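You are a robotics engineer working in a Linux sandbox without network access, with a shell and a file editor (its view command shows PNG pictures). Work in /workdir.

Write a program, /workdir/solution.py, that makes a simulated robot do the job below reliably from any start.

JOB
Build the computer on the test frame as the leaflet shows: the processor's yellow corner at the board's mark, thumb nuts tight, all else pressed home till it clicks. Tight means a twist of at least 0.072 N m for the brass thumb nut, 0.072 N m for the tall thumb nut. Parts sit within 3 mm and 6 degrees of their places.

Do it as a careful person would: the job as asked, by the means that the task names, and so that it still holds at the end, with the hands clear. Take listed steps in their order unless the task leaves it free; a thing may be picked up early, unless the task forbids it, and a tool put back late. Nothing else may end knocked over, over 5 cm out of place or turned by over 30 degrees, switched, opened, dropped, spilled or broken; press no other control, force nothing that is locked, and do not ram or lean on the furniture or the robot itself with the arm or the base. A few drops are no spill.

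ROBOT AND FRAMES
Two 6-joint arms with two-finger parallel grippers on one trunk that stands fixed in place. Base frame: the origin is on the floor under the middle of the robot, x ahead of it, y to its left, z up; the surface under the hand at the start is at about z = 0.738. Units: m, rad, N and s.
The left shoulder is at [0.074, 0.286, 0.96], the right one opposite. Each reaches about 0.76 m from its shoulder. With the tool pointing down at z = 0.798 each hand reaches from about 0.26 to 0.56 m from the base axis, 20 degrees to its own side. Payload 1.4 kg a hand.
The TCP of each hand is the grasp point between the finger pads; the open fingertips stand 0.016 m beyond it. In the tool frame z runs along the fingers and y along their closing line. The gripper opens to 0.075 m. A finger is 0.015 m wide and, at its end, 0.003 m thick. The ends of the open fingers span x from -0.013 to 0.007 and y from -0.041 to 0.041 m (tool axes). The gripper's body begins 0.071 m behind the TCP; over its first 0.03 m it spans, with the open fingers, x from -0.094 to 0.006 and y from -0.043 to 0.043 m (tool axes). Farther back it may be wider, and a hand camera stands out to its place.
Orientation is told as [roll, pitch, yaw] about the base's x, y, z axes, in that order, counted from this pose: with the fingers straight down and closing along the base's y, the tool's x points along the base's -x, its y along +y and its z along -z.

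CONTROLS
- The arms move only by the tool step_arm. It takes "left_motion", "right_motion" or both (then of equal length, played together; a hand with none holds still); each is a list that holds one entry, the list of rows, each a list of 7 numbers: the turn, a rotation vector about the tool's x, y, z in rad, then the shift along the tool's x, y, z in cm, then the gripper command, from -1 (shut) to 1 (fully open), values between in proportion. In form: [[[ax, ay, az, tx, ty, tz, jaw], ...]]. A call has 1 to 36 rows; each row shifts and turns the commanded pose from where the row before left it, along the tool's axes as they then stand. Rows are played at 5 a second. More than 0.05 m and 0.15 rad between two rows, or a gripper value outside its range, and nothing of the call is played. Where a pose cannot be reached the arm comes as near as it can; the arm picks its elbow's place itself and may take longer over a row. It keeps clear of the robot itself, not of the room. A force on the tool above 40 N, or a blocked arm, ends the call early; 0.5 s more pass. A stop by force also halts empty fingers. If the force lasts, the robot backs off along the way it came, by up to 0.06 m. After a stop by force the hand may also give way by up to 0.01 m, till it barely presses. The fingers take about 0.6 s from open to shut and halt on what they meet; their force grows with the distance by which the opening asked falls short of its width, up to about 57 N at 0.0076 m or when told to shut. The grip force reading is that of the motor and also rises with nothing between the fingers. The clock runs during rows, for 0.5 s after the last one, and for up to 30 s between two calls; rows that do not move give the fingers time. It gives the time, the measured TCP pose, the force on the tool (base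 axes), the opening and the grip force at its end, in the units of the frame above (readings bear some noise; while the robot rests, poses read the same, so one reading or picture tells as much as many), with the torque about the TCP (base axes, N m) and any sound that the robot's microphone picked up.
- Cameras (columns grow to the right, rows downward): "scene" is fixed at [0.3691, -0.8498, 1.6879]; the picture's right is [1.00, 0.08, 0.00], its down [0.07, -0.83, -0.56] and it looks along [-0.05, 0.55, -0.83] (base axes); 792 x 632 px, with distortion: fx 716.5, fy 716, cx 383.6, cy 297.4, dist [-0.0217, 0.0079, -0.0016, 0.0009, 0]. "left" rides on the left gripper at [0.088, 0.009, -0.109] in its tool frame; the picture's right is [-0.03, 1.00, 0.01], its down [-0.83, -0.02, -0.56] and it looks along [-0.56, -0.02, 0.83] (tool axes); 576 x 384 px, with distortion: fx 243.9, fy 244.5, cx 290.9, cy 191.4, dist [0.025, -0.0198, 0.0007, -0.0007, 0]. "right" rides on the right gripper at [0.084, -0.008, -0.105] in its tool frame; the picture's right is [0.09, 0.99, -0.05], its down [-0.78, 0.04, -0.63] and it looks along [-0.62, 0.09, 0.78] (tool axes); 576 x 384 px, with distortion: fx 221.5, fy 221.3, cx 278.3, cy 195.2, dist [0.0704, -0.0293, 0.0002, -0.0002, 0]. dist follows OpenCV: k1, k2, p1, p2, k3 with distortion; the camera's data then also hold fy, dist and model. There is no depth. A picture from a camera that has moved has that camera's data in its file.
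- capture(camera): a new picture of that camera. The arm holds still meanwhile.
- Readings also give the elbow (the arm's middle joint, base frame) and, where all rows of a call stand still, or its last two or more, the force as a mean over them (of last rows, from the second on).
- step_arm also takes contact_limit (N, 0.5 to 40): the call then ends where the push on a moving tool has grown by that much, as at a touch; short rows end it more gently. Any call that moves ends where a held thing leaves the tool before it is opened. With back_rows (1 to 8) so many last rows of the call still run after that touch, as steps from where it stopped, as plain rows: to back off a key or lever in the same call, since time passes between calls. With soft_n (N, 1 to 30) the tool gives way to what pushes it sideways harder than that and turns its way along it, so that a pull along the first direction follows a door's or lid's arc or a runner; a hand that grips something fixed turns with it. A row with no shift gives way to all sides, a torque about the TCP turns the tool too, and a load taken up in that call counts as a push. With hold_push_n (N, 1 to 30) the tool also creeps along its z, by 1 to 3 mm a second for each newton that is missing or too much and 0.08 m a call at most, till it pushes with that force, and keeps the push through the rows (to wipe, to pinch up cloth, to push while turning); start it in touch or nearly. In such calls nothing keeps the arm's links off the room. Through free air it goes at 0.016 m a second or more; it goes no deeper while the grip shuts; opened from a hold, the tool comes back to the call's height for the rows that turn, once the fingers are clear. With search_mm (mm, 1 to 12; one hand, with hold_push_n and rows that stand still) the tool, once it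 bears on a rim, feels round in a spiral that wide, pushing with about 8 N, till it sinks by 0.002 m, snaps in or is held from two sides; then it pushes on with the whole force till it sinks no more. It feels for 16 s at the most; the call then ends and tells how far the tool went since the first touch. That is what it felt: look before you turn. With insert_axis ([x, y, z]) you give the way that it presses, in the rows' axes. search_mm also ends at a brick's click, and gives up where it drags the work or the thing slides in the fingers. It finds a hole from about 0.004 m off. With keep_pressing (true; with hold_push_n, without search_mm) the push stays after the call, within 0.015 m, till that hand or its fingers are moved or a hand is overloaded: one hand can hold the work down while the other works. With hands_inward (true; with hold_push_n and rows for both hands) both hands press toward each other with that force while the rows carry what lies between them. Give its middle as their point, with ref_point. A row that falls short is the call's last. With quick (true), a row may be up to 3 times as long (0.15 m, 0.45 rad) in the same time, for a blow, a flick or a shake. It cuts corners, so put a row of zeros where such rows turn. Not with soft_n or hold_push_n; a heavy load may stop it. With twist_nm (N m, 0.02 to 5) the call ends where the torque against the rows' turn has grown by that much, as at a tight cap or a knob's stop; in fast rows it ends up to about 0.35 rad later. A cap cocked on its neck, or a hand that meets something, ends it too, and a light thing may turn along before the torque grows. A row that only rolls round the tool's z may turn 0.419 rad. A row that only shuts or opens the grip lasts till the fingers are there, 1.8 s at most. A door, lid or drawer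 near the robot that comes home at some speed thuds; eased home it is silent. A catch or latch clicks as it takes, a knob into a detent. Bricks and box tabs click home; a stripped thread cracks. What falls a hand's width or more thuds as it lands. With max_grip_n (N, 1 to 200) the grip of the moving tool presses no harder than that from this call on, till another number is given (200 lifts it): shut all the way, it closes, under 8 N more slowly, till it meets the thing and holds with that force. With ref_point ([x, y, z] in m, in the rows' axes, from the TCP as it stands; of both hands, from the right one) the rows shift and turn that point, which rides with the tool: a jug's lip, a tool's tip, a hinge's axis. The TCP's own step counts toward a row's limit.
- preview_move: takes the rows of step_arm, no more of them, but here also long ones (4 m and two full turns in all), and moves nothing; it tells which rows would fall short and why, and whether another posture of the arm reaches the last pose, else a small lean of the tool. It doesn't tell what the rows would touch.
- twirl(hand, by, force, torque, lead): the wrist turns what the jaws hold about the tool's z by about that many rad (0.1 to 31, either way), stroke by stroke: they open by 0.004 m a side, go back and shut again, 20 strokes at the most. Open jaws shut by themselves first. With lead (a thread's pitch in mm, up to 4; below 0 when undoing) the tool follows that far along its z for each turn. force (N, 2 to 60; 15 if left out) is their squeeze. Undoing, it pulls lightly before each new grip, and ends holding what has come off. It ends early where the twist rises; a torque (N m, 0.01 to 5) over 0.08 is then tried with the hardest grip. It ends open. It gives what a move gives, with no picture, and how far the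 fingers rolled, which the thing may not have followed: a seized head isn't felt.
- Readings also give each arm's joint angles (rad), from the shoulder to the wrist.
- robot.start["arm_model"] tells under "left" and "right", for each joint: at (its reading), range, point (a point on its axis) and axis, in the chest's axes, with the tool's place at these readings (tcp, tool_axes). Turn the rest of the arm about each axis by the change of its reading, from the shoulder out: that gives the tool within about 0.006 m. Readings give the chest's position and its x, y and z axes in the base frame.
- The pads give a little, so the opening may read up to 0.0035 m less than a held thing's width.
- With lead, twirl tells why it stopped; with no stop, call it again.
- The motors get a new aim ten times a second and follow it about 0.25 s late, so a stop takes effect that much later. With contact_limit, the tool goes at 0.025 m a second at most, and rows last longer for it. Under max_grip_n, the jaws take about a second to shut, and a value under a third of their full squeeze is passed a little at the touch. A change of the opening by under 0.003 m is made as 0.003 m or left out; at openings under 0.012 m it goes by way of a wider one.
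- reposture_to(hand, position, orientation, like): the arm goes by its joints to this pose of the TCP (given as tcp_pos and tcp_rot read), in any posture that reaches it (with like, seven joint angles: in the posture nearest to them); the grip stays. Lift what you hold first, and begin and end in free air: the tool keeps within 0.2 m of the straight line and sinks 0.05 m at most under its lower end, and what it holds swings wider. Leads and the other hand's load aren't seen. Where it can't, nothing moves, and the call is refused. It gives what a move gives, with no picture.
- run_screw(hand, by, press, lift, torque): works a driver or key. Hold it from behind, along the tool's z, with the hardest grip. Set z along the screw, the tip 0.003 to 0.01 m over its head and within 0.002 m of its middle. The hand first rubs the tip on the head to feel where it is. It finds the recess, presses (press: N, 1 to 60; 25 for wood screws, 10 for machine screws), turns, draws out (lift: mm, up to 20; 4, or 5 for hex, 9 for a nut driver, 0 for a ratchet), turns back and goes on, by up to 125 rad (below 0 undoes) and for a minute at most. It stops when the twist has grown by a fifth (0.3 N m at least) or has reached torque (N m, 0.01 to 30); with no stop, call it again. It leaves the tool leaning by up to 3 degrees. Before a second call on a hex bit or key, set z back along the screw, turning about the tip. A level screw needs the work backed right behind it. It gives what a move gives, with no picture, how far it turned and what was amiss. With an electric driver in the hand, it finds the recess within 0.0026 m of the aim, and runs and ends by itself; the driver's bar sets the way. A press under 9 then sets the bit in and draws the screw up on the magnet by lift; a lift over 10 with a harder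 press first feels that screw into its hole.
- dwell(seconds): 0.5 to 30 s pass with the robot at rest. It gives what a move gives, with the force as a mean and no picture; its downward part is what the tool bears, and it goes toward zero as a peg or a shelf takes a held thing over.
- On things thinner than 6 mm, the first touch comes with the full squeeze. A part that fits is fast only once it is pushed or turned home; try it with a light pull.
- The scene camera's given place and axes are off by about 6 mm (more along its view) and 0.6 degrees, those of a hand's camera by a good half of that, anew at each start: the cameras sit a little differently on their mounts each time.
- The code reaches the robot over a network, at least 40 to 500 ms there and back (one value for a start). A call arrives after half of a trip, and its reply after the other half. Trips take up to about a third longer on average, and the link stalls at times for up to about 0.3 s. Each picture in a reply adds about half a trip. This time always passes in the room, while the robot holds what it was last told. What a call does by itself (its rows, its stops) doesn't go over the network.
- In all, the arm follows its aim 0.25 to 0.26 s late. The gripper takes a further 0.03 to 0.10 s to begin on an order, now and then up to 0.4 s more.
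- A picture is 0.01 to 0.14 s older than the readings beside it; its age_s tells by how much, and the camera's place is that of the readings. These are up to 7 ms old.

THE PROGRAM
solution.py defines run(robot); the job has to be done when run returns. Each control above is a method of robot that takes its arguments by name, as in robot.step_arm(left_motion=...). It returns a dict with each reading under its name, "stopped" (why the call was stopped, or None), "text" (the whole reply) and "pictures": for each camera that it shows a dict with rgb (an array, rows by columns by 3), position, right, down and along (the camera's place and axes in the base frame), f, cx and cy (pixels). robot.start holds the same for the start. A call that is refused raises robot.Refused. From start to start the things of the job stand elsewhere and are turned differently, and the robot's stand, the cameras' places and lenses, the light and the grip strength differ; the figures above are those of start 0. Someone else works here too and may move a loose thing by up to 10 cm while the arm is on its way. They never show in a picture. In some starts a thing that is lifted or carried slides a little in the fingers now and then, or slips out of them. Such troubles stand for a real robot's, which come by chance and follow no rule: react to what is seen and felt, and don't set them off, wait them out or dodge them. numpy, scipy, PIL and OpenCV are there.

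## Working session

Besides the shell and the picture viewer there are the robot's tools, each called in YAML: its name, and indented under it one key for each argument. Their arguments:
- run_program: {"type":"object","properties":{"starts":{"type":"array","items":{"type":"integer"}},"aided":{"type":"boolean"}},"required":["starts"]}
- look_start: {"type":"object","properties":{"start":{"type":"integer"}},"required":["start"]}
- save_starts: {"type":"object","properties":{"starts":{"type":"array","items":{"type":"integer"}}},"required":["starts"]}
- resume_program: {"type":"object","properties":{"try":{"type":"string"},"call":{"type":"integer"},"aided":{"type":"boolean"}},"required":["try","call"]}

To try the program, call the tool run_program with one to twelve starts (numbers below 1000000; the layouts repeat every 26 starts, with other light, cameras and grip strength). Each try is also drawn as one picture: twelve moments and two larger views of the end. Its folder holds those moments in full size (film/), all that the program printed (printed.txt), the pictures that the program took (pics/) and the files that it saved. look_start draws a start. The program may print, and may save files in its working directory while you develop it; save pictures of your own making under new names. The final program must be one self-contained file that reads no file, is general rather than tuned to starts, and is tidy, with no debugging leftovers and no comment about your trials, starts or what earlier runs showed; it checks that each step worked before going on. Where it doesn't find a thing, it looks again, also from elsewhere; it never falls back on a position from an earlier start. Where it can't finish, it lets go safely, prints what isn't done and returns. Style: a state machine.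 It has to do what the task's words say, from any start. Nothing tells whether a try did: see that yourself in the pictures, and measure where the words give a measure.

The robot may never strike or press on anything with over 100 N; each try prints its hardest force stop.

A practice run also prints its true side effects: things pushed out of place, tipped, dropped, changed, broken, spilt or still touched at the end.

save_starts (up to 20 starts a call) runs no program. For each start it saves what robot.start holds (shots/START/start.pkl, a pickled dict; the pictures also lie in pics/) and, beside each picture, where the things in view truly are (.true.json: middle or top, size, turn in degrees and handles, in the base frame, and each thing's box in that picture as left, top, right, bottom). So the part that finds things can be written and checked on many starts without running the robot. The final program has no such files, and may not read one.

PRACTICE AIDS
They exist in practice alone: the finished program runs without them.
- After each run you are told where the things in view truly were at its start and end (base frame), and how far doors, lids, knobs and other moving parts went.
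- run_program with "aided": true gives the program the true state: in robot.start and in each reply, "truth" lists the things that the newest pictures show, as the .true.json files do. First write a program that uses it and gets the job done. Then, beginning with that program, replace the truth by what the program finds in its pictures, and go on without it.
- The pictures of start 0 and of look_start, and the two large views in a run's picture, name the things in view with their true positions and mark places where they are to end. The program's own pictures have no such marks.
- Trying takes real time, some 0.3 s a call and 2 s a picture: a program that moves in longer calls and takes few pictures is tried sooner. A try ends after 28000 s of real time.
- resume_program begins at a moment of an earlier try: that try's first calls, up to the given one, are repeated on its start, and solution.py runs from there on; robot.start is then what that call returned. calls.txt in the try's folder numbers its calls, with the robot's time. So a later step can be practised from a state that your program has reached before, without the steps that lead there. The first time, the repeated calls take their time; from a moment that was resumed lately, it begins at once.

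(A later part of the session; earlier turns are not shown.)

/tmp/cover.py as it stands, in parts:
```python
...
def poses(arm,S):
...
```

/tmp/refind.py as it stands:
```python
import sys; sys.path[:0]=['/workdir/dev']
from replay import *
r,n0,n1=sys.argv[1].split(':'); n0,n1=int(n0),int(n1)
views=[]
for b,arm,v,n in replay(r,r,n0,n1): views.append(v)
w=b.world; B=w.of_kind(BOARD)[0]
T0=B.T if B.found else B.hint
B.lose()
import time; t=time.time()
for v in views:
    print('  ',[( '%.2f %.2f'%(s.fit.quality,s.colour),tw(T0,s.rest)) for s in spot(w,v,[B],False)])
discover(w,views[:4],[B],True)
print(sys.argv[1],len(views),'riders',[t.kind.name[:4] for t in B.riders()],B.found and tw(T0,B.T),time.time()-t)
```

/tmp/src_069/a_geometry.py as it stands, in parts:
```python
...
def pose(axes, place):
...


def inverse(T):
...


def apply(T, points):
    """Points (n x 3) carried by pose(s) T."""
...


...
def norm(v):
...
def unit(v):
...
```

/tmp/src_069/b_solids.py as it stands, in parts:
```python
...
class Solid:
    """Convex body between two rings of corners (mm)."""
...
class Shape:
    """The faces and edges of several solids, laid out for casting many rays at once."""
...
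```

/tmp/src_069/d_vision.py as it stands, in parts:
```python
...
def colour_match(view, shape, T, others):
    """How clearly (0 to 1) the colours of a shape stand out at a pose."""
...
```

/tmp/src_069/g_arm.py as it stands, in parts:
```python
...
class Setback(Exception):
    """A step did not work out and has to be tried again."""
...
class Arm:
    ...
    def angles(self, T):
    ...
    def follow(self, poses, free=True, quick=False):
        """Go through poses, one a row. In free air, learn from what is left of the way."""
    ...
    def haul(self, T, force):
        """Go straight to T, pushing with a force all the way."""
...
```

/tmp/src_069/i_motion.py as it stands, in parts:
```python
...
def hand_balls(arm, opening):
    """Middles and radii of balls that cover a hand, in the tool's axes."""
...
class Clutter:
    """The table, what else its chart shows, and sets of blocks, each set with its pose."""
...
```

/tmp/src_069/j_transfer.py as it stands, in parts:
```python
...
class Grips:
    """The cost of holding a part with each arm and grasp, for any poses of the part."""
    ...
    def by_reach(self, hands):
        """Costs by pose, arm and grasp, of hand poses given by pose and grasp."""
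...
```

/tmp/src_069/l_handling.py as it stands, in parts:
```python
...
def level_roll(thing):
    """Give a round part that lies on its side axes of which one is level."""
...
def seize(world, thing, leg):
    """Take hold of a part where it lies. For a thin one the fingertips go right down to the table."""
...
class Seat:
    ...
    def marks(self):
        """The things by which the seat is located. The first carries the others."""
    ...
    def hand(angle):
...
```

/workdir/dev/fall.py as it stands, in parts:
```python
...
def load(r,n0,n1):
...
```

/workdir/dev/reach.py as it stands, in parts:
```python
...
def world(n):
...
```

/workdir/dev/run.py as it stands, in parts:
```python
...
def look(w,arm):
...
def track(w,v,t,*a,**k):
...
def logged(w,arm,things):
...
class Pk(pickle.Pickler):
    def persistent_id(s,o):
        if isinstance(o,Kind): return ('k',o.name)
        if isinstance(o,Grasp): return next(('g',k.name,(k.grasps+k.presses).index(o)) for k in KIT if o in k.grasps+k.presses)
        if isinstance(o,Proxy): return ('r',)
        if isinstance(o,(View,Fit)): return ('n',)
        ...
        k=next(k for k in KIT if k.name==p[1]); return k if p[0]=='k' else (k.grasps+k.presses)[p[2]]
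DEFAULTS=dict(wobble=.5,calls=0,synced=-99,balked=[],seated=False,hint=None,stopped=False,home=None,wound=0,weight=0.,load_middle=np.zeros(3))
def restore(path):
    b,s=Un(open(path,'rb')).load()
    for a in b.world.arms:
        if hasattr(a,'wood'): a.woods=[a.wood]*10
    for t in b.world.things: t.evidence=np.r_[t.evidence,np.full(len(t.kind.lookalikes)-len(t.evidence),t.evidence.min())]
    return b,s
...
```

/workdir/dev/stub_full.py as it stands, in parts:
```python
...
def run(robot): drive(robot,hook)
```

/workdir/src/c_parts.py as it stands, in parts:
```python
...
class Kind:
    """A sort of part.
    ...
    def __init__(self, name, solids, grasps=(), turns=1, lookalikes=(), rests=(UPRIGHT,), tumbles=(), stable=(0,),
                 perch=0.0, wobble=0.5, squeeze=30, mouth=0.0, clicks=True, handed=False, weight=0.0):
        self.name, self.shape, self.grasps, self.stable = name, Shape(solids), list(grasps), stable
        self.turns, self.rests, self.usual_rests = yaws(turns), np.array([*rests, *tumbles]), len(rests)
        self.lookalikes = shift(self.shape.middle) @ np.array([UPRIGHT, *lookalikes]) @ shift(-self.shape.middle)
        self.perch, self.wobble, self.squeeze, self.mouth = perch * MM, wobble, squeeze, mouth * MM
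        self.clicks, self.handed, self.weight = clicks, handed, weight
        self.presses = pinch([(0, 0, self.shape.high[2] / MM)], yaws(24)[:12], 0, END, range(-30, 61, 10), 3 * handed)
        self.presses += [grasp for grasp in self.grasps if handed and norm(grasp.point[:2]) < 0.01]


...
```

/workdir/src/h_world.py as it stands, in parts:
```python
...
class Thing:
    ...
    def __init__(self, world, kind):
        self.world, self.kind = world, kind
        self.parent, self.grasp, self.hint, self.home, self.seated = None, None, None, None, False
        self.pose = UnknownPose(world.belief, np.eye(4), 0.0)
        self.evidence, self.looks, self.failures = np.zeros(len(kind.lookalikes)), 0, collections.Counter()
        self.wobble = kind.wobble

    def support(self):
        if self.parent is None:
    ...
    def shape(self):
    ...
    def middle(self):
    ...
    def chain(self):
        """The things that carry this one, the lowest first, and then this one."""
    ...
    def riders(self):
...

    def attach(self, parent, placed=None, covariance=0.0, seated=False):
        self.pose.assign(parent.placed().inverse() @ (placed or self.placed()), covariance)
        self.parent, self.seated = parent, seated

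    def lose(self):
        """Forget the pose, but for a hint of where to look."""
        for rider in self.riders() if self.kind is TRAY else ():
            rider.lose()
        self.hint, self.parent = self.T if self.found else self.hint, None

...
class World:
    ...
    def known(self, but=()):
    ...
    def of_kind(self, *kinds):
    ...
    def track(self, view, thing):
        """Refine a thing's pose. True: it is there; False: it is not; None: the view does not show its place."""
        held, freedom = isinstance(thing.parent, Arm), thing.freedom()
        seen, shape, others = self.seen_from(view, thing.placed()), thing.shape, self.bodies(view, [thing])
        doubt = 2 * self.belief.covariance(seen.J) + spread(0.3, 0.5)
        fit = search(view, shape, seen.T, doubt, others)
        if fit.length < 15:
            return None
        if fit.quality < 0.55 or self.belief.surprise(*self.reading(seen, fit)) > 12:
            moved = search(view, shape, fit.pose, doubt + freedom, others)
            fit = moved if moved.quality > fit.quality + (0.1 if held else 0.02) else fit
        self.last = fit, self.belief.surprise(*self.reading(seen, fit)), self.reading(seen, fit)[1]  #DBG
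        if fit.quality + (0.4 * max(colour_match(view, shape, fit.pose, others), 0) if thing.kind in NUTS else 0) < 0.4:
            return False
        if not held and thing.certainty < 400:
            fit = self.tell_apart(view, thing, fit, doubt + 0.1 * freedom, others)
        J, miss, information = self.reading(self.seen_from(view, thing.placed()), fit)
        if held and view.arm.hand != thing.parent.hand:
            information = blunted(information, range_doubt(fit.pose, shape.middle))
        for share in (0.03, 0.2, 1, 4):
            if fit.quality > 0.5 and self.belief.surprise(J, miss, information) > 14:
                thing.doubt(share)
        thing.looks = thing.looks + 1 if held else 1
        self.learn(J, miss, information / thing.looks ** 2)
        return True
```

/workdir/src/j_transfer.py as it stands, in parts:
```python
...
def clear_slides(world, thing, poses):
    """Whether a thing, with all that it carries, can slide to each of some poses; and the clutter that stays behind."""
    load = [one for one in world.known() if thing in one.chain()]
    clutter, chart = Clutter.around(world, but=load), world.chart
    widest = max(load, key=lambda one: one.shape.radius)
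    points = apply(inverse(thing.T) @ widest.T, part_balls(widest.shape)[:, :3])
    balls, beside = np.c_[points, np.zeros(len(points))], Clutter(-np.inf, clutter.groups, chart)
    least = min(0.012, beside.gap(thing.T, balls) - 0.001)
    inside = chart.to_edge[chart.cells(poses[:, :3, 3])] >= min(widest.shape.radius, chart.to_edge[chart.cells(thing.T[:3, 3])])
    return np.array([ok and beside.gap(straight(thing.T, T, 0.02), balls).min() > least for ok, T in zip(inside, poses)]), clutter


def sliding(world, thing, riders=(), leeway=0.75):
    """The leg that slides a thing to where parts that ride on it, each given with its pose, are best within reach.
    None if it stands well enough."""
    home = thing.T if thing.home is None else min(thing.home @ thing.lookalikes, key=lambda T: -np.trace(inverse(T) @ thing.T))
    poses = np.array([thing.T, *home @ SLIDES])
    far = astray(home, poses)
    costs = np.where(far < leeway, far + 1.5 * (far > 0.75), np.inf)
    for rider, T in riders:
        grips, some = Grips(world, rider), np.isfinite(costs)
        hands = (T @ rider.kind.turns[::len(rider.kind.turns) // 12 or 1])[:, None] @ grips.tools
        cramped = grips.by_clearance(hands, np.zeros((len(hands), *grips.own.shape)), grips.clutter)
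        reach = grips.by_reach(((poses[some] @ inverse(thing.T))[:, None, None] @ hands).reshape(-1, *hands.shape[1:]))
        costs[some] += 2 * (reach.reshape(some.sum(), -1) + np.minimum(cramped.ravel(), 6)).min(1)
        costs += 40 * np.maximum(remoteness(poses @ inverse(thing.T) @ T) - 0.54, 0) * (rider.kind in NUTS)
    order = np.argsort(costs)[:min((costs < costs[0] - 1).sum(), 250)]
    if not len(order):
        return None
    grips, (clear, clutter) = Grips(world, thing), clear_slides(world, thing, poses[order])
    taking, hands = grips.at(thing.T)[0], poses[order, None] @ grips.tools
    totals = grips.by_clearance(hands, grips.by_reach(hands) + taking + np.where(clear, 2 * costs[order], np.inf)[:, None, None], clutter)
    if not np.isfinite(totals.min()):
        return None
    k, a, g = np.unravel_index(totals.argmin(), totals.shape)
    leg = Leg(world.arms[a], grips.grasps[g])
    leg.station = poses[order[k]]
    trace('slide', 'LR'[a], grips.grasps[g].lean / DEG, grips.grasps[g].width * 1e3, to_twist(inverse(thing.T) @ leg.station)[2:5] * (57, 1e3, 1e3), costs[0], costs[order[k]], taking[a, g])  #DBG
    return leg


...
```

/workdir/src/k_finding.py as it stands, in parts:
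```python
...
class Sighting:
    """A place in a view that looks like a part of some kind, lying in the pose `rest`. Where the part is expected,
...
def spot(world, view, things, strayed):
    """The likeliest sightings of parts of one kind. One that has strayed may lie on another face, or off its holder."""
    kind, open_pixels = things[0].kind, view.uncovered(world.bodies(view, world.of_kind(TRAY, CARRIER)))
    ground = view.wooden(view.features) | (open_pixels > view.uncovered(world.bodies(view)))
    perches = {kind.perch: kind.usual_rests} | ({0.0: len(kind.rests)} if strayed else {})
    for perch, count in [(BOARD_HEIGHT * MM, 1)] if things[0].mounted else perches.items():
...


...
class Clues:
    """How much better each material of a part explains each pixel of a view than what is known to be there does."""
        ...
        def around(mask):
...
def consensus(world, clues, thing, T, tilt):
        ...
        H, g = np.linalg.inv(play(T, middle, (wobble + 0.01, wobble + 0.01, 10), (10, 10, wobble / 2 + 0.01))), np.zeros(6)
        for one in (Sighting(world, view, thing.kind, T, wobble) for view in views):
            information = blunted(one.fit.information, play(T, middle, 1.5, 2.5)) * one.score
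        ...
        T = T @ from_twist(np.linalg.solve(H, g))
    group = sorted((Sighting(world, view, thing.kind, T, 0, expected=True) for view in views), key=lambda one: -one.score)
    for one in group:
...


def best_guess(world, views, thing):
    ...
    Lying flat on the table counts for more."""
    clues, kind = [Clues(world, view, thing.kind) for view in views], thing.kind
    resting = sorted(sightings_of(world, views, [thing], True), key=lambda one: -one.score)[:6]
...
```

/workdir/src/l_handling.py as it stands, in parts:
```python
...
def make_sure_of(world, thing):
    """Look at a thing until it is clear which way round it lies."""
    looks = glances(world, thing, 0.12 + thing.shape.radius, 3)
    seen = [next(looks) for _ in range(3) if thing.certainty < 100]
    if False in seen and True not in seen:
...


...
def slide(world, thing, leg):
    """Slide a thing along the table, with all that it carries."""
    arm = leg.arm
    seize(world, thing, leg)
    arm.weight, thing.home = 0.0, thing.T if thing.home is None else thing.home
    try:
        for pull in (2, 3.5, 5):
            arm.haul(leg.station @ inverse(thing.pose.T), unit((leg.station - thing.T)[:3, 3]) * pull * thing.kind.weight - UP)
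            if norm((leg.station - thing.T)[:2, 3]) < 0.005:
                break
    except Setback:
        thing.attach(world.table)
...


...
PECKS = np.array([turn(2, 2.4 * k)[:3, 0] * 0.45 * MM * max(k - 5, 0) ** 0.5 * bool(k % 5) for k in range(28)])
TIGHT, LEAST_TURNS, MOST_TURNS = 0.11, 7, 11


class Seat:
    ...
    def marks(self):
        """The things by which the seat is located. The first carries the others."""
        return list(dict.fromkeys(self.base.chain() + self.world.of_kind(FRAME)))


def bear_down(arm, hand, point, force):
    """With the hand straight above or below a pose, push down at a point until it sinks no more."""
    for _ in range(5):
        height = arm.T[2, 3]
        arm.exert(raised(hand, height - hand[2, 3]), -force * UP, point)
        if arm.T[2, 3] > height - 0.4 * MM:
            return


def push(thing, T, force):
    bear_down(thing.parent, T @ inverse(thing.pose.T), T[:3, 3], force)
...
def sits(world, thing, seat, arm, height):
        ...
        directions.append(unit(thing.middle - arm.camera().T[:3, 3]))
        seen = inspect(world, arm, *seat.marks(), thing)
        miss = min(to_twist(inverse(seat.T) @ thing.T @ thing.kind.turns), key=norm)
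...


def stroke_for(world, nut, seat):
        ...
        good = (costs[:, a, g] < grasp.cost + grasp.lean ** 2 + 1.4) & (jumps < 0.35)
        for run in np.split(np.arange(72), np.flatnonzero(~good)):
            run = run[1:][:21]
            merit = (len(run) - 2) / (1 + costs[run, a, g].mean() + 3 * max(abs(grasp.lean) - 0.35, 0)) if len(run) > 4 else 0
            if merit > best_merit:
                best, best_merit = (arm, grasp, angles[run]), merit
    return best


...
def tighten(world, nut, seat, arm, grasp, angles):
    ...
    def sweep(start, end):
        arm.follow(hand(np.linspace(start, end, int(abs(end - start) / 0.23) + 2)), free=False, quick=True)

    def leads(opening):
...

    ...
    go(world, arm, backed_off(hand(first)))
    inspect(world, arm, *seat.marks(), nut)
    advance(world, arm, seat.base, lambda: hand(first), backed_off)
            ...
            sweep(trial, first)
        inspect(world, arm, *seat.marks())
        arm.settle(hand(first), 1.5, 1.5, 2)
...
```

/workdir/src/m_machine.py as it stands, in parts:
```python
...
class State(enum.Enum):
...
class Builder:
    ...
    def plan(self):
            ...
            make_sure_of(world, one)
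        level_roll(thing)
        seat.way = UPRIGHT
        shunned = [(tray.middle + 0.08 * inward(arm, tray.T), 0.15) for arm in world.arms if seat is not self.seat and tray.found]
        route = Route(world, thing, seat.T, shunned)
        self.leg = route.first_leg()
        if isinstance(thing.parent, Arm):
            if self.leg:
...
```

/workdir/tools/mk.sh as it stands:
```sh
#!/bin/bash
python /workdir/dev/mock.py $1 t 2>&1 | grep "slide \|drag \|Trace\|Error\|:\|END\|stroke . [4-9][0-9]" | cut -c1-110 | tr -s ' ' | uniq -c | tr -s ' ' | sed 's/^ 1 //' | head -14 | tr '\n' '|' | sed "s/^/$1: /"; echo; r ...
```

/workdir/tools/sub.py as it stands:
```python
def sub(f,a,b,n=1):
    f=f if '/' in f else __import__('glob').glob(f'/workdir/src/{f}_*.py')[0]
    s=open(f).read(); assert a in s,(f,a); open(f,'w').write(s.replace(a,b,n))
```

```bash
cd /workdir && sed -n '1,235p' src/d_vision.py
```

```text
# ---------------------------------------------------------------------------------------------
# Pictures, and fitting a shape's edges to them
# ---------------------------------------------------------------------------------------------

def colour_features(rgb):
    r, g, b = np.moveaxis(np.log(np.maximum(rgb, 0) + np.float32(8)), -1, 0)
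    return np.stack([np.log(np.maximum(rgb, 0).mean(-1) + np.float32(8)), r - g, b - g], -1)


class View:
    """An undistorted picture. Poses handed to its methods are in the camera's axes.

    tint is the camera's colour cast; wood is the table's colour as seen so far, if it has been."""

    def __init__(self, picture, tint, wood):
        self.focal = np.array([picture["f"], picture["fy"]])
        self.centre = np.array([picture["cx"], picture["cy"]])
        self.size = np.array(picture["rgb"].shape[1::-1])
        lens = np.array([[self.focal[0], 0, self.centre[0]], [0, self.focal[1], self.centre[1]], [0, 0, 1]])
        u, v = cv2.initUndistortRectifyMap(lens, np.array(picture["dist"]), None, lens,
                                           tuple(map(int, self.size)), cv2.CV_32FC1)
        self.rgb = cv2.remap(np.float32(picture["rgb"] / tint), u, v, cv2.INTER_CUBIC, borderMode=cv2.BORDER_REPLICATE)
        self.valid = np.pad(((u > 3) & (v > 4) & (u < self.size[0] - 4) & (v < self.size[1] - 4))[3:-3, 3:-3], 3)
        self.features = colour_features(cv2.GaussianBlur(self.rgb, (0, 0), 0.6))
        some = self.features[10:260:3, ::3].reshape(-1, 3)
        if wood is None:
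            warmth = some[:, 1] - some[:, 2]
            wood = np.median(some[warmth > 0.6 * np.percentile(warmth, 90)], 0)
        wooden = some[(abs(some - wood)[:, 1:] < (0.07, 0.09)).all(1)]
        self.wood = np.median(wooden, 0) if len(wooden) > 1500 else wood
        self.palette = np.array(list(PALETTE.values()), np.float32)
        self.palette[:, 0] += self.wood[0]
        self.palette[0, :3] = self.wood

    def project(self, points):
        return points[..., :2] / np.maximum(points[..., 2:], 1e-3) * self.focal + self.centre

    def rays(self, pixels):
        flat = (pixels - self.centre) / self.focal
        return np.concatenate([flat, np.ones_like(flat[..., :1])], -1)

    def cells(self, pixels):
        """Row and column indices of pixels, kept within the picture."""
        whole = np.clip(pixels + 0.5, 0, self.size - 1).astype(int)
        return whole[..., 1], whole[..., 0]

    def sample(self, pixels):
        return cv2.remap(self.rgb, pixels.astype(np.float32), None, cv2.INTER_LINEAR,
                         borderMode=cv2.BORDER_REPLICATE)

    def odds(self, features, material):
        """Likelihood of colours under a material, against a colour that may be anything."""
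        entry = self.palette[material]
        distance = sum(np.square((features[..., k] - entry[..., k]) / entry[..., k + 3]) for k in range(3))
        return 0.12 / entry[..., 3:].prod(-1) / np.square(np.square(1 + distance / 5))

    def likeness(self, features, material):
        return np.log(self.odds(features, material))

    def wooden(self, features):
        return (abs(features - self.wood + (0.1, 0, 0.02)) < (0.6, 0.08, 0.09)).all(-1)

    def uncovered(self, bodies):
        """Mask of the pixels at which none of these (shape, pose) bodies shows."""
        mask = np.uint8(self.valid)
        for shape, T in bodies:
            for block in shape.blocks:
                corners = apply(T, np.array(list(itertools.product(*block.T))))
                if corners[:, 2].max() > 0.01:
                    corners[:, 2] = np.maximum(corners[:, 2], 0.01)
                    cv2.fillConvexPoly(mask, cv2.convexHull(np.int32(self.project(corners).round())), 0)
        return mask

    def cast(self, bodies, pixels):
        """For each pixel: which of the (shape, pose) bodies shows there (-1: none), its face, material and nearness."""
        rays = self.rays(pixels.reshape(-1, 2))
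        nearest, body = np.zeros(len(rays)), np.full(len(rays), -1)
        face, material = np.zeros(len(rays), int), np.zeros(len(rays), int)
        directions = unit(rays)
        for number, (shape, T) in enumerate(bodies):
            middle = T[:3, :3] @ shape.middle + T[:3, 3]
            near = np.flatnonzero(middle @ middle - np.square(directions @ middle) < shape.radius ** 2)
            if len(near):
                nearness, met = shape.cast(inverse(T)[:3, 3], rays[near] @ T[:3, :3])
                nearer = nearness > nearest[near]
                k = near[nearer]
                nearest[k], body[k], face[k] = nearness[nearer], number, met[nearer]
                material[k] = shape.material[met[nearer]]
        return tuple(a.reshape(pixels.shape[:-1]) for a in (body, face, material, nearest))


class Outline:
    """Points on the edges of a shape that show in a view, each with the picture's edges near it."""

    def __init__(self, view, shape, T, others, reach, limit=450):
        self.view = view
        self.spread_points(shape, T, limit)
        if len(self.points):
            self.keep_clear_points(shape, T, others)
        if len(self.points):
            self.find_edges(reach)

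    def select(self, keep):
        for name in ("points", "pixels", "normals", "edge", "along"):
            setattr(self, name, getattr(self, name)[keep])

    def spread_points(self, shape, T, limit):
        view = self.view
        front = (shape.normals @ inverse(T)[:3, 3] > shape.offsets)[shape.sides]
        edges = np.flatnonzero((front.any(1) & shape.sharp) | (front[:, 0] != front[:, 1]))
        ends = apply(T, shape.ends[edges])
        ahead = ends[:, :, 2].min(1) > 0.01
        edges, ends = edges[ahead], ends[ahead]
        spans = np.diff(view.project(ends), axis=1)[:, 0]
        lengths = np.minimum(norm(spans), 500)
        total = np.cumsum(lengths)
        self.spacing = max(1.5, lengths.sum() / (2 * limit))
        stations = np.arange(self.spacing / 2, lengths.sum(), self.spacing)
        k = np.minimum(np.searchsorted(total, stations), len(edges) - 1)
        share = 1 - (total[k] - stations) / lengths[k]
        self.along = share * ends[k, 0, 2] / (share * ends[k, 0, 2] + (1 - share) * ends[k, 1, 2])
        self.edge = edges[k]
        a, b = shape.ends[self.edge, 0], shape.ends[self.edge, 1]
        self.points = a + (b - a) * self.along[:, None]
        self.pixels = view.project(apply(T, self.points))
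        self.normals = unit(spans[k]) @ np.array([[0, 1.0], [-1.0, 0]])
        self.select(view.valid[view.cells(self.pixels)])

    def keep_clear_points(self, shape, T, others):
        """Drop points that are hidden, lie on a seam or the fan's ragged blades, or have another edge right beside them."""
        probes = self.pixels[:, None] + np.array([-1.9, -0.15, 0.15, 1.9])[:, None] * self.normals[:, None]
        body, face, material, _ = self.view.cast([(shape, T), *others], probes)
        face = np.where(body == 0, face, 0)
        own = (body == 0) & (shape.owner[face] == shape.owner[shape.sides[self.edge, :1]])
        alike = material[:, 1] == material[:, 2]
        flush = (body[:, 1] == body[:, 2]) & ((shape.normals[face[:, 1]] * shape.normals[face[:, 2]]).sum(1) > 0.8)
        clean = (material[:, 0] == material[:, 1]) & (material[:, 2] == material[:, 3])
        broad = (face[:, 0] == face[:, 1]) & (face[:, 2] == face[:, 3])
        keep = (own[:, 1] | own[:, 2]) & clean & ~(alike & (flush | ~broad)) & (material[:, 1:3] != MATERIAL["blades"]).all(1)
        self.select(keep)
        self.materials = material[keep, 1:3]
        self.outward = own[keep, 1].astype(float) - own[keep, 2]
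        self.trust = np.where(alike[keep] | (self.materials == MATERIAL["mirror"]).any(1), 0.25, 1.0)

    def find_edges(self, reach):
        """The few likeliest edges across each point: their offsets (px) and how well they suit."""
        view = self.view
        offsets = np.arange(-int(reach) - 3, int(reach) + 4)
        line = self.pixels[:, None] + offsets[:, None] * self.normals[:, None]
        beside = (self.normals @ np.array([[0, 1.0], [-1.0, 0]]))[:, None]
        rgb = (view.sample(line - beside) + view.sample(line) + view.sample(line + beside)) / 3
        slope = norm(rgb[:, 2:] - rgb[:, :-2])
        before, here, after = slope[:, :-2], slope[:, 1:-1], slope[:, 2:]
        features = colour_features(rgb)
        one, other = (view.likeness(features, self.materials[:, k, None]) for k in (0, 1))
        leaning = np.clip(one - other, -3, 3)
        suits = 1 / (1 + np.exp(leaning[:, 4:] - leaning[:, :-4]))
        for side in (one[:, :-4], other[:, 4:]):
            suits *= 0.3 + 0.7 / (1 + np.exp(-side - 1))
        contrast = here / (rgb[:, 2:-2].mean(-1) + 25)
        merit = suits * contrast ** 2 / (contrast ** 2 + 0.15 ** 2) * ((here >= before) & (here > after))
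        place = offsets[2:-2] + np.clip(0.5 * (after - before) / np.maximum(2 * here - before - after, 1e-6), -1, 1)
        best = np.argsort(-merit, axis=1)[:, :4]
        self.offsets, self.merit = np.take_along_axis(place, best, 1), np.take_along_axis(merit, best, 1)

    def pull(self, T, blur):
        """How far the picture's edges lie from the points at pose T (px), and how sure each is."""
        moved = ((self.view.project(apply(T, self.points)) - self.pixels) * self.normals).sum(1)
        misses = self.offsets - moved[:, None]
        votes = self.merit * np.exp(-0.5 * np.square(misses / blur))
        total = votes.sum(1)
        return (votes * misses).sum(1) / (total + 1e-9), total / (total + 0.15)

    def motion(self, T):
        """Pixels that each point moves across its edge for a twist of the shape in its own axes."""
        seen = apply(T, self.points)
        across = self.normals * self.view.focal / seen[:, 2:]
        direction = np.c_[across, -(across * seen[:, :2]).sum(1) / seen[:, 2]] @ T[:3, :3]
        return np.c_[np.cross(self.points, direction), direction]

    def weights(self, sure):
        """Points on one edge err together, so a long edge counts for little more than a short one."""
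        company = np.minimum(np.bincount(self.edge, sure)[self.edge], 50 / self.spacing)
        return sure * self.trust / (0.3 ** 2 + company * 0.2 ** 2)

    def equations(self, T, blur):
        """Normal equations for a twist of the pose. The outline as a whole may look a little fat or thin."""
        miss, sure = self.pull(T, blur)
        rows = np.c_[self.motion(T), self.outward]
        weighted = rows.T * self.weights(sure) / max(1.0, blur)
        H, g = weighted @ rows, weighted @ miss
        link = H[:6, 6] / (H[6, 6] + 1 / 0.2 ** 2)
        return H[:6, :6] - np.outer(link, H[6, :6]), g[:6] - link * g[6]

    def agreement(self, T):
        """Share of the outline that the picture bears out."""
        return float(self.pull(T, 0.8)[1] @ self.trust / (self.trust.sum() + 2))


class Fit:
    """Pose of a shape in a view, refined from a guess with a given spread (covariance of its twist)."""

    def __init__(self, view, shape, guess, spread, others=(), reaches=(8, 4, 2)):
        self.pose, self.information, self.quality, self.length = guess, np.zeros((6, 6)), 0.0, 0.0
        self.gradient, self.radius = np.zeros(6), shape.radius
        prior = np.linalg.inv(spread)
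        for reach in reaches:
            self.outline = Outline(view, shape, self.pose, others, reach, 450 if reach < 4 else 250)
            if len(self.outline.points) < 6:
                return
            for blur in np.geomspace(0.6 * reach, max(0.2 * reach, 0.6), 5):
                H, g = self.outline.equations(self.pose, blur)
                step = np.linalg.solve(H + prior, g - prior @ to_twist(inverse(guess) @ self.pose))
                self.pose = self.pose @ from_twist(step)
        self.information, self.gradient = H, g - H @ step
        self.quality = self.outline.agreement(self.pose)
        self.length = self.outline.trust.sum() * self.outline.spacing

    def resize(self, shape):
        """A larger shape looks the same from as much farther away."""
        self.pose, self.radius = pose(self.pose[:3, :3], self.pose[:3, 3] * shape.radius / self.radius), shape.radius


def search(view, shape, guess, doubt, others):
    """The best of as many fits, from scattered guesses, as the doubt about the pose calls for."""
    middle = adjoint(shift(-shape.middle)) @ doubt @ adjoint(shift(-shape.middle)).T
    astray = np.sqrt(np.trace(middle[3:, 3:]) + np.trace(middle[:3, :3]) * shape.radius ** 2 / 3)
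    pixels = astray * view.focal[0] / max(norm(apply(guess, shape.middle[None])[0]), 0.05)
    reaches = [reach for reach in (20, 10) if reach < 2.5 * pixels] + [5, 3, 2]
    scatter = np.random.default_rng(0).normal(size=(int(min(pixels, 16)), 6)) @ np.linalg.cholesky(doubt).T
    best = Fit(view, shape, guess, doubt, others, reaches)
    for twist in scatter[2:]:
        if best.quality > 0.6 or not best.length:
```

```bash
cd /workdir && sed -n '/^class Shape/,$p' src/b_solids.py; sed -n '/^def pixels_around/,$p' src/d_vision.py; diff -rq src /tmp/src_069
```

```text
class Shape:
    """The faces and edges of several solids, laid out for casting many rays at once."""

    def __init__(self, solids):
        planes, owner, ends, sides, sharp = [], [], [], [], []
        for number, solid in enumerate(solids):
            first, middle = len(planes), solid.corners.mean(0)
            for face in solid.faces():
                ring = solid.corners[face]
                normal = unit(np.cross(ring - ring[0], np.roll(ring, -1, 0) - ring[0]).sum(0))
                normal *= np.sign(normal @ (ring.mean(0) - middle))
                planes.append([*normal, normal @ ring.mean(0)])
                owner.append(number)
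            for a, b, one, other, is_sharp in solid.edges():
                ends.append(solid.corners[[a, b]])
                sides.append([first + one, first + other])
                sharp.append(is_sharp)
        self.normals, self.offsets = np.array(planes)[:, :3], np.array(planes)[:, 3]
        self.owner = np.array(owner)
        self.material = np.array([MATERIAL[s.material] for s in solids])[self.owner]
        self.ends, self.sides, self.sharp = np.array(ends), np.array(sides), np.array(sharp)
        self.corners = np.vstack([s.corners for s in solids])
        self.low, self.high = self.corners.min(0), self.corners.max(0)
        self.middle = (self.low + self.high) / 2
        self.radius = norm(self.corners - self.middle).max()
        blocks = np.array([[s.corners.min(0), s.corners.max(0)] for s in solids])
        self.blocks = blocks[np.ptp(blocks, axis=1).min(1) > 0.3 * MM]

    def scaled(self, factor):
        other = copy.copy(self)
        for name in ("offsets", "ends", "corners", "low", "high", "middle", "radius", "blocks"):
            setattr(other, name, getattr(self, name) * factor)
        return other

    def cast(self, eye, rays):
        """Nearness (1 / distance in ray lengths, 0 for a miss) and number of the face each ray meets."""
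        room = self.offsets - self.normals @ eye
        front = room < 0
        count = self.owner[-1] + 1
        usable = (np.bincount(self.owner[front], minlength=count) > 0)[self.owner]
        scaled = (self.normals / np.where(abs(room) < 1e-9, 1e-9, room)[:, None]).astype(np.float32)
        rays = rays.astype(np.float32)
        fronts, backs = np.flatnonzero(front), np.flatnonzero(~front & usable)
        if not len(fronts) or not len(rays):
            return np.zeros(len(rays)), np.zeros(len(rays), int)
        groups = [np.flatnonzero(np.diff(self.owner[f], prepend=-1)) for f in (fronts, backs)]
        crossing = rays @ scaled[fronts].T
        enter = np.minimum.reduceat(crossing, groups[0], axis=1)
        leave = np.maximum.reduceat(rays @ scaled[backs].T, groups[1], axis=1)
        enter[enter <= np.maximum(leave, 0)] = 0
        nearest = self.owner[fronts[groups[0]]][enter.argmax(1)]
        crossing[self.owner[fronts] != nearest[:, None]] = np.inf
        return enter.max(1), fronts[crossing.argmin(1)]
def pixels_around(view, shape, T):
    """A square of pixels that covers a shape and its surroundings."""
    corners = np.clip(view.project(apply(T, shape.corners)), 0, view.size)
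    middle, half = (corners.max(0) + corners.min(0)) / 2, np.ptp(corners, axis=0) / 2 + 1
    return (middle + square_grid(48) * half).reshape(48, 48, 2)


def colour_match(view, shape, T, others):
    """How clearly (0 to 1) the colours of a shape stand out at a pose."""
    pixels, materials = pixels_around(view, shape, T), telling_materials(shape)
    body, _, material, _ = view.cast([(shape, T), *others], pixels)
    counted = cv2.dilate(np.uint8(body == 0), np.ones((9, 9))) * view.valid[view.cells(pixels)] * (material != MATERIAL["mirror"])
    labels = (material[..., None] == materials) & (body == 0)[..., None]
    weights = contrast_weights(labels.reshape(48 * 48, -1), counted.ravel())
    return float(weights.ravel() @ memberships(view, view.features[view.cells(pixels)], materials).ravel())


def lookalike_evidence(view, shape, poses, others):
    """Log likelihoods of poses with much the same outline, from the pixels at which they differ."""
    pixels = pixels_around(view, shape, poses[0])
    materials = np.array([view.cast([(shape, T), *others], pixels)[2] for T in poses])
    differing = (materials != materials[0]).any(0) & view.valid[view.cells(pixels)]
    likeness = np.clip(view.likeness(view.features[view.cells(pixels[differing])], materials[:, differing]), -2, 2)
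    return likeness.sum(1) * min(np.prod(pixels[1, 1] - pixels[0, 0]), 1)
Files src/c_parts.py and /tmp/src_069/c_parts.py differ
Files src/h_world.py and /tmp/src_069/h_world.py differ
Files src/k_finding.py and /tmp/src_069/k_finding.py differ
Files src/m_machine.py and /tmp/src_069/m_machine.py differ
```

```bash
cd /workdir && sed -n '1,/^class Shape/p' src/b_solids.py | sed -n '25,100p'; sed -n '/^def search/,/^def likely_poses/p' src/d_vision.py | sed -n '12,80p'
```

```text
    "blue": (-0.55, -0.40, 0.45, 0.30, 0.20, 0.17),
    "shade": (-0.65, 0.08, -0.17, 0.45, 0.10, 0.18),
    "finger": (-1.00, 0.03, -0.05, 0.40, 0.08, 0.12),
}
MATERIAL = {name: k for k, name in enumerate(PALETTE)}


class Solid:
    """Convex body between two rings of corners (mm)."""

    def __init__(self, lower, upper, material, smooth=False):
        self.corners = np.vstack([lower, upper]) * MM
        self.material, self.smooth = material, smooth

    def faces(self):
        n = len(self.corners) // 2
        sides = [[k, (k + 1) % n, n + (k + 1) % n, n + k] for k in range(n)]
        return sides + [list(range(n)), list(range(n, 2 * n))]

    def edges(self):
        """Rows of two corners, the two faces that meet there, and whether the edge is sharp."""
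        n = len(self.corners) // 2
        for k in range(n):
            yield k, (k + 1) % n, k, n, True
            yield n + k, n + (k + 1) % n, k, n + 1, True
            yield k, n + k, k, (k - 1) % n, not self.smooth


def prism(outline, z, material):
    rings = [[(x, y, level) for x, y in outline] for level in z]
    return Solid(*rings, material)


def box(x, y, z, material):
    """Each of x, y and z is a range, or a half size about zero."""
    x, y, z = ((-v, v) if np.isscalar(v) else v for v in (x, y, z))
    return prism([(x[0], y[0]), (x[1], y[0]), (x[1], y[1]), (x[0], y[1])], z, material)


def rod(x, y, radius, z, material, sides=12):
    """Upright cylinder, or a cone where two radii are given."""
    angles = np.arange(sides) * 2 * np.pi / sides
    rings = [[(x + r * np.cos(a), y + r * np.sin(a), level) for a in angles]
             for r, level in zip(np.broadcast_to(radius, 2), z)]
    return Solid(*rings, material, smooth=True)


def about(middle, half):
    return middle - half, middle + half


def film(level, layer=1):
    """Height range of a mark that is printed on a surface."""
    return level, level + 0.015 * layer


def through(bottom, top, layer=1):
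    """Height range of a pattern that shows on both faces."""
    return bottom - 0.015 * layer, top + 0.015 * layer


class Shape:
        fit = Fit(view, shape, guess @ from_twist(0.8 * twist), doubt, others, reaches)
        best = max(best, fit, key=lambda f: f.quality)
    return best


# ---------------------------------------------------------------------------------------------
# Spotting a part anywhere on the table by the pattern of its colours
# ---------------------------------------------------------------------------------------------

CELLS, SPAN = 20, 1.25
ELEVATIONS = np.array([24, 31, 40, 50, 62, 78]) * DEG


def square_grid(count):
    line = ((np.arange(count) + 0.5) * 2 / count - 1) * SPAN
    return np.stack(np.meshgrid(line, line), -1).reshape(-1, 2)


def telling_materials(shape):
    return np.setdiff1d(shape.material, [MATERIAL["mirror"]])


def memberships(view, features, materials):
    """For each colour, how likely it is each of these materials rather than the table or something else."""
    odds = [view.odds(features, material) for material in materials]
    total = sum(odds) + view.odds(features, 0) + 1
    return np.stack([one / total for one in odds], -1)


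def contrast_weights(labels, counted):
    """Weights that score 1 where each material shows just at its labels, among the cells that are counted."""
    labels = labels * counted[:, None]
    centred = (labels - labels.sum(0) / max(counted.sum(), 1)) * counted[:, None]
    shares = np.sqrt(labels.sum(0))
    return centred / np.maximum((centred * labels).sum(0), 1) * shares / max(shares.sum(), 1)


@functools.cache
def stencils(kind, rest, elevation, radii):
    """Ways round in which a part may rest ahead of a camera, and the weights that pick each out.

    radii is its distance, in radii of the part."""
    shape, materials = kind.shape, telling_materials(kind.shape)
    ways = yaws(36)[:max(36 // len(kind.turns), 1) if abs(kind.rests[rest][2, 2]) > 0.9 else 36] @ kind.rests[rest]
    sine, cosine = np.sin(elevation), np.cos(elevation)
    axes = np.array([[0, -1, 0], [-sine, 0, -cosine], [cosine, 0, -sine]])
    rays = np.c_[square_grid(2 * CELLS), np.full(4 * CELLS ** 2, radii)] @ axes
    weights = []
    for way in ways[:, :3, :3]:
        nearness, face = shape.cast(shape.middle - radii * shape.radius * axes[2] @ way, rays @ way)
        shown = np.where(nearness > 0, shape.material[face], 0)[:, None] == np.r_[materials, MATERIAL["mirror"]]
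        labels = shown.reshape(CELLS, 2, CELLS, 2, -1).mean((1, 3))
        counted = (cv2.dilate(labels.sum(-1), np.ones((5, 5))) > 0.3) & (labels[..., -1] < 0.5)
        weights.append(contrast_weights(labels[..., :-1].reshape(CELLS ** 2, -1), counted.ravel()).ravel())
    return ways, np.array(weights, np.float32)


def likely_poses(view, camera, kind, size, rests, level, open_pixels, ground):
```

```bash
cd /workdir && cp /tmp/src_069/*.py src/ && python - <<'E'
import sys; sys.path[:0]=['tools']
from sub import sub
sub('b','''        self.material, self.smooth = material, smooth

''','''        self.material, self.smooth = material, smooth

    def moved(self, T):
        return Solid(*np.split(apply(T, self.corners) / MM, 2), self.material, self.smooth)

''')
sub('c','''        self.name, self.shape, self.grasps, self.stable = name, Shape(solids), list(grasps), stable
''','''        self.name, self.solids, self.shape, self.grasps, self.stable = name, solids, Shape(solids), list(grasps), stable
''')
sub('h','''        self.world, self.kind = world, kind
''','''        self.world, self.kind, self.guise = world, kind, kind
''')
sub('h','''        """Forget the pose, but for a hint of where to look."""
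        for rider in self.riders() if self.kind is TRAY else ():
            rider.lose()
''','''        """Forget the pose, but for a hint of where to look. The board takes on the guise of all that has been fitted to it."""
        for rider in self.riders() if self.kind is TRAY else ():
            rider.lose()
        if self.kind is BOARD and self.found and self.riders():
            places = {one: inverse(self.T) @ one.T for one in self.load()}
            self.guise = Kind("computer", [solid.moved(pose(T[:3, :3], T[:3, 3] / self.world.size)) for one, T in places.items()
                                           for solid in one.kind.solids], wobble=self.kind.wobble)
''')
sub('h','''    def attach(self, parent,''','''    def load(self):
        """This thing and all that moves with it."""
        return [thing for thing in self.world.known() if self in thing.chain()]

    def attach(self, parent,''')
sub('j','''    load = [one for one in world.known() if thing in one.chain()]
    clutter, chart = Clutter.around(world, but=load), world.chart
    widest = max(load, key=''','''    clutter, chart = Clutter.around(world, but=thing.load()), world.chart
    widest = max(thing.load(), key=''')
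sub('k','kind, open_pixels = things[0].kind,','kind, open_pixels = things[0].guise,')
sub('k','Sighting(world, view, thing.kind, T, wobble)','Sighting(world, view, thing.guise, T, wobble)')
sub('k','Sighting(world, view, thing.kind, T, 0, expected=True)','Sighting(world, view, thing.guise, T, 0, expected=True)')
sub('k','[Clues(world, view, thing.kind) for view in views], thing.kind','[Clues(world, view, thing.guise) for view in views], thing.guise')
sub('/workdir/dev/run.py','''    for t in b.world.things: t.evidence=''','''    for t in b.world.things: t.__dict__.setdefault('guise',t.kind)
    for t in b.world.things: t.evidence=''')
sub('/workdir/dev/run.py','''        if isinstance(o,Kind): return''','''        if isinstance(o,Kind) and o in KIT: return''')
E
sed -i 's/^T0=B.T if B.found else B.hint/B.parent=B.parent or w.table; T0=B.T/' /tmp/refind.py
for a in 475:665:675 462:1057:1061 445:1595:1611 467:2186:2198 461:2132:2147; do python /tmp/refind.py $a > /tmp/rf_$a.txt 2>&1 & done; wait; cat /tmp/rf_*.txt | cut -c1-170
```

```text
   [('0.68 0.38', '(-0.2 0.1 0.7|-1.5 0.9 -0.1)')]
   [('0.70 0.34', '(-0.2 0.1 4.2|5.4 4.1 -0.1)')]
   []
   [('0.68 0.36', '(-0.2 0.1 4.9|-1.0 -4.0 -0.1)')]
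   [('0.70 0.37', '(-0.2 0.1 -3.8|-0.3 4.6 -0.1)')]
   [('0.71 0.39', '(-0.2 0.1 -0.5|-3.2 1.0 -0.1)')]
445:1595:1611 6 riders ['test', 'stor', 'heat', 'memo', 'memo', 'proc', 'tall', 'tall'] (-0.1 0.1 0.0|-0.4 -0.7 0.1) 15.1206636428833
   [('0.69 0.39', '(-0.0 -0.1 -5.2|-2.3 9.4 0.3)')]
   []
   [('0.68 0.36', '(-0.0 -0.1 -0.7|7.7 4.5 0.4)')]
   []
   [('0.62 0.33', '(-0.0 -0.1 -4.1|0.2 -0.9 0.3)')]
   []
461:2132:2147 6 riders ['test', 'stor', 'heat', 'memo', 'memo', 'boot', 'proc', 'tall', 'tall'] (-0.0 -0.1 -0.1|0.2 0.8 0.2) 14.204164028167725
   [('0.73 0.35', '(-0.0 0.0 18.3|11.7 -22.5 -0.5)'), ('0.05 0.00', '(-0.0 0.0 84.6|-200.2 -125.0 -0.4)')]
   [('0.75 0.53', '(-0.0 0.0 21.2|17.4 -27.0 -0.5)')]
462:1057:1061 2 riders ['test'] (-0.0 0.0 16.4|18.4 -24.0 -0.3) 5.887133598327637
   [('0.69 0.36', '(0.0 -0.1 -1.5|1.5 -0.8 0.5)')]
   [('0.71 0.36', '(0.1 -0.1 -11.2|-4.8 -14.3 0.5)')]
   [('0.66 0.38', '(0.0 -0.1 2.3|4.5 4.2 0.5)')]
   [('0.71 0.30', '(0.0 -0.1 -4.5|1.2 -0.1 0.5)')]
   [('0.73 0.36', '(0.1 -0.1 -12.8|4.9 -8.4 0.5)')]
467:2186:2198 5 riders ['test', 'netw', 'stor', 'heat', 'memo', 'memo', 'boot', 'proc', 'tall', 'tall'] (0.0 -0.1 -0.1|-0.6 -0.4 0.5) 13.9097158908844
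   [('0.72 0.52', '(0.1 0.0 25.0|-43.5 27.5 0.4)')]
   [('0.70 0.52', '(0.1 0.0 21.4|-36.7 32.9 0.5)')]
   [('0.73 0.41', '(0.1 0.0 30.4|-28.9 23.6 0.4)')]
   [('0.73 0.40', '(0.1 0.0 28.4|-38.5 29.4 0.4)'), ('0.06 0.00', '(0.1 0.0 4.2|198.1 264.4 0.7)')]
475:665:675 4 riders ['test'] (0.1 0.0 25.4|-36.3 23.5 0.2) 9.41355562210083
```

```bash
cd /workdir && python - <<'E'
import sys; sys.path[:0]=['tools']
from sub import sub
# B
sub('h','''        self.wobble = kind.wobble

''','''        self.wobble, self.denied = kind.wobble, False

''')
sub('h','''        if fit.quality + (0.4 * max(colour_match(view, shape, fit.pose, others), 0) if thing.kind in NUTS else 0) < 0.4:
            return False
''','''        thing.denied = fit.quality + (0.4 * max(colour_match(view, shape, fit.pose, others), 0) if thing.kind in NUTS else 0) < 0.4
        if thing.denied:
            return False
''')
sub('l','''    """Look at a thing until it is clear which way round it lies."""''','''    """Look at a thing until it is clear that it is there, and which way round it lies."""''')
sub('l','if thing.certainty < 100]','if thing.certainty < 100 or thing.denied]')
sub('l','''        return list(dict.fromkeys(self.base.chain() + self.world.of_kind(FRAME)))
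''','''        return list(dict.fromkeys(self.base.chain() + self.world.of_kind(FRAME)))

    def inspect(self, arm, *part):
        """Refine the poses of the marks, and of a part by them, from one new picture. Tells whether the part was seen."""
        view = self.world.look(arm)
        shown = [self.world.track(view, mark) for mark in self.marks()]
        if False in shown and True not in shown:
            logged(self.world, arm, self.marks())  #DBG
            raise Setback(f"the {self.marks()[0].kind.name} does not show where it was")
        seen = any(self.world.track(view, one) for one in part)
        logged(self.world, arm, [*self.marks(), *part])  #DBG
        return seen
''')
sub('l','seen = inspect(world, arm, *seat.marks(), thing)','seen = seat.inspect(arm, thing)')
sub('l','    inspect(world, arm, *seat.marks(), nut)','    seat.inspect(arm, nut)')
sub('l','        inspect(world, arm, *seat.marks())','        seat.inspect(arm)')
# C
sub('l','''TIGHT, LEAST_TURNS, MOST_TURNS = 0.11, 7, 11
''','''TIGHT, LEAST_TURNS, MOST_TURNS = 0.11, 7, 11
SWEEP_PACE = np.array([0.04, 0.05, 0.07, 0.07, 0.08, 0.23])  # rad a row at which each joint still keeps the jaws on a nut
''')
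sub('l','''        arm.follow(hand(np.linspace(start, end, int(abs(end - start) / 0.23) + 2)), free=False, quick=True)
''','''        fine = np.linspace(start, end, 40)
        rows = np.r_[0, np.cumsum((abs(np.diff(arm.angles(hand(fine)), axis=0)) / SWEEP_PACE).max(1))]
        arm.follow(hand(np.interp(np.linspace(0, rows[-1], int(rows[-1]) + 2), rows, fine)), free=False, quick=True)
''')
sub('l','''        for run in np.split(np.arange(72), np.flatnonzero(~good)):
            run = run[1:][:21]
            merit = (len(run) - 2) / (1 + costs[run, a, g].mean() + 3 * max(abs(grasp.lean) - 0.35, 0)) if len(run) > 4 else 0
            if merit > best_merit:
                best, best_merit = (arm, grasp, angles[run]), merit
''','''        camera_gaps = np.tile(grips.clutter.gap(hands[:, g], hand_balls(arm, 0)[-3:]), 2)
        for margin, favour in ((0.022, 1), (0.014, 0.5), (0, 0.2)):
            for run in np.split(np.arange(72), np.flatnonzero(~good | (camera_gaps < margin))):
                run = run[1:][:21]
                merit = (len(run) - 2) / (1 + costs[run, a, g].mean() + 3 * max(abs(grasp.lean) - 0.35, 0)) if len(run) > 4 else 0
                if favour * merit > best_merit:
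                    best, best_merit = (arm, grasp, angles[run]), favour * merit
''')
# D
sub('l','''    arm = leg.arm
    seize(world, thing, leg)
    arm.weight,''','''    arm, way = leg.arm, 0 * UP
    seize(world, thing, leg)
    arm.weight,''')
sub('l','''        for pull in (2, 3.5, 5):
            arm.haul(leg.station @ inverse(thing.pose.T), unit((leg.station - thing.T)[:3, 3]) * pull * thing.kind.weight - UP)
            if norm((leg.station - thing.T)[:2, 3]) < 0.005:
                break
''','''        for pull in np.arange(0, 5.1, 0.5):
            arm.haul(leg.station @ inverse(thing.pose.T), way * pull * thing.kind.weight - UP)
            rest = (leg.station - thing.T)[:3, 3] * (1, 1, 0)
            if norm(rest) < 0.005 or rest @ way < 0:
                break
            way = unit(rest)
''')
# E
sub('j','''        grips, some = Grips(world, rider), np.isfinite(costs)
''','''        grips, allowed = Grips(world, rider), np.flatnonzero(np.isfinite(costs))
''')
sub('j','''        reach = grips.by_reach(((poses[some] @ inverse(thing.T))[:, None, None] @ hands).reshape(-1, *hands.shape[1:]))
        costs[some] += 2 * (reach.reshape(some.sum(), -1) + np.minimum(cramped.ravel(), 6)).min(1)
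''','''        for some in (allowed[first:first + 25] for first in range(0, len(allowed), 25)):
            reach = grips.by_reach(((poses[some] @ inverse(thing.T))[:, None, None] @ hands).reshape(-1, *hands.shape[1:]))
            costs[some] += 2 * (reach.reshape(len(some), -1) + np.minimum(cramped.ravel(), 6)).min(1)
''')
# F
sub('m','''        level_roll(thing)
        seat.way = UPRIGHT
''','''        level_roll(thing)
        seat.way = UPRIGHT
        if thing.kind in NUTS and thing.parent is world.table and seat.bears(thing):
            seat.part, seat.wound, seat.tight = thing, 0.0, False
            return State.TIGHTEN
''')
sub('l','''    def inspect(self, arm, *part):''','''    def bears(self, nut):
        """Whether a nut stands on the stud, where it may have caught the thread."""
        return norm((apply(inverse(self.T), nut.middle[None])[0] - nut.shape.middle) / (4, 4, 7)) < MM

    def inspect(self, arm, *part):''')
sub('/workdir/dev/run.py','DEFAULTS=dict(','DEFAULTS=dict(denied=False,')
E
free -g | head -2; nproc; cat /sys/fs/cgroup/memory.max /sys/fs/cgroup/memory.peak /sys/fs/cgroup/memory.events 2>/dev/null
python - <<'E'
import re,glob,collections
c=collections.Counter()
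for f in sorted(glob.glob('/workdir/runs/069_*/printed.txt')):
    st=''
    for l in open(f):
        if l.startswith('@'): st=l.split()[3]
        m=re.match(r'\s+#(\d+) . (.*)',l)
        if m:
            parts=[p for p in m[2].split('; ') if p.startswith(('mainb','test','heat','cooli'))] if st in('CHECK','TIGHTEN') else [p for p in m[2].split('; ') if p.startswith('mainb')]
            if any(' NO' in p for p in parts) and all(' NO' in p or p.endswith('-') for p in parts): c[f[-15:-12],st]+=1
print(c)
E
tail -3 <(grep . runs/069_start446/printed.txt)
```

```text
               total        used        free      shared  buff/cache   available
Mem:               3           0           3           0           0           3
2
Counter({('467', 'INSERT'): 49, ('462', 'TIGHTEN'): 9, ('475', 'RECOVER'): 6, ('462', 'INSERT'): 5, ('462', 'TAKE'): 4, ('462', 'RECOVER'): 3, ('475', 'TIGHTEN'): 3, ('462', 'CHECK'): 1, ('462', 'SET_DOWN'): 1, ('475', 'CHECK'): 1, ('475', 'INSERT'): 1})
@768 t1264 real1767 FIND brass thumb nut 
   found [480. 276. 757.] up [1. 0. 0.] w0.53 c392
@772 t1275 real1774 PLAN brass thumb nut 
```

```bash
cd /workdir && diff -r src /tmp/src_069 | grep -c '^<'; cat solution.py; (tools/mk.sh 7 & tools/mk.sh 20; wait); (tools/mk.sh 4 & tools/mk.sh 19; wait)
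```

```text
67
import sys; sys.path[:0]=['/workdir/dev']
from run import *
def hook(b,state):
    if b.seat.setbacks>=9 and state is not State.RECOVER: return State.DONE
def run(robot): drive(robot,hook)
7: drag [-70.6 -25.4] 38.0 4.5 56.0 40.8|slide L 20.0 21.5 [19.9 34. 0. ] 15.4 2.1 1.6|END @2080 t3769 real74 |
20: slide L 60.0 21.5 [ -9.9 -9. -15.6] 7.9 5.2 1.2|drag [-43.1 -61.4] 38.0 9.0 56.0 21.3|drag [-74.5 -8.8] 35.0 9.0 50.0 84.9|END @2417 t4210 real78 |
19: slide L 20.0 7.6 [-19.9 29.4 -17. ] 4.3 1.6 2.5|END @2020 t3727 real55 |
4: slide L 50.0 21.5 [-19.9 -29.4 -17. ] 5.5 2.2 0.9|slide L 50.0 21.5 [39.8 -9.8 14.5] 21.9 8.5 0.9|slide L 30.0 21.5 [ 29.8 -52.4 19.1] 8.5 3.9 1.0|slide L 40.0 21.5 [-49.8 59.1 -70.7] inf 0.0 2.1|END @2196 t4236 real60 |
```

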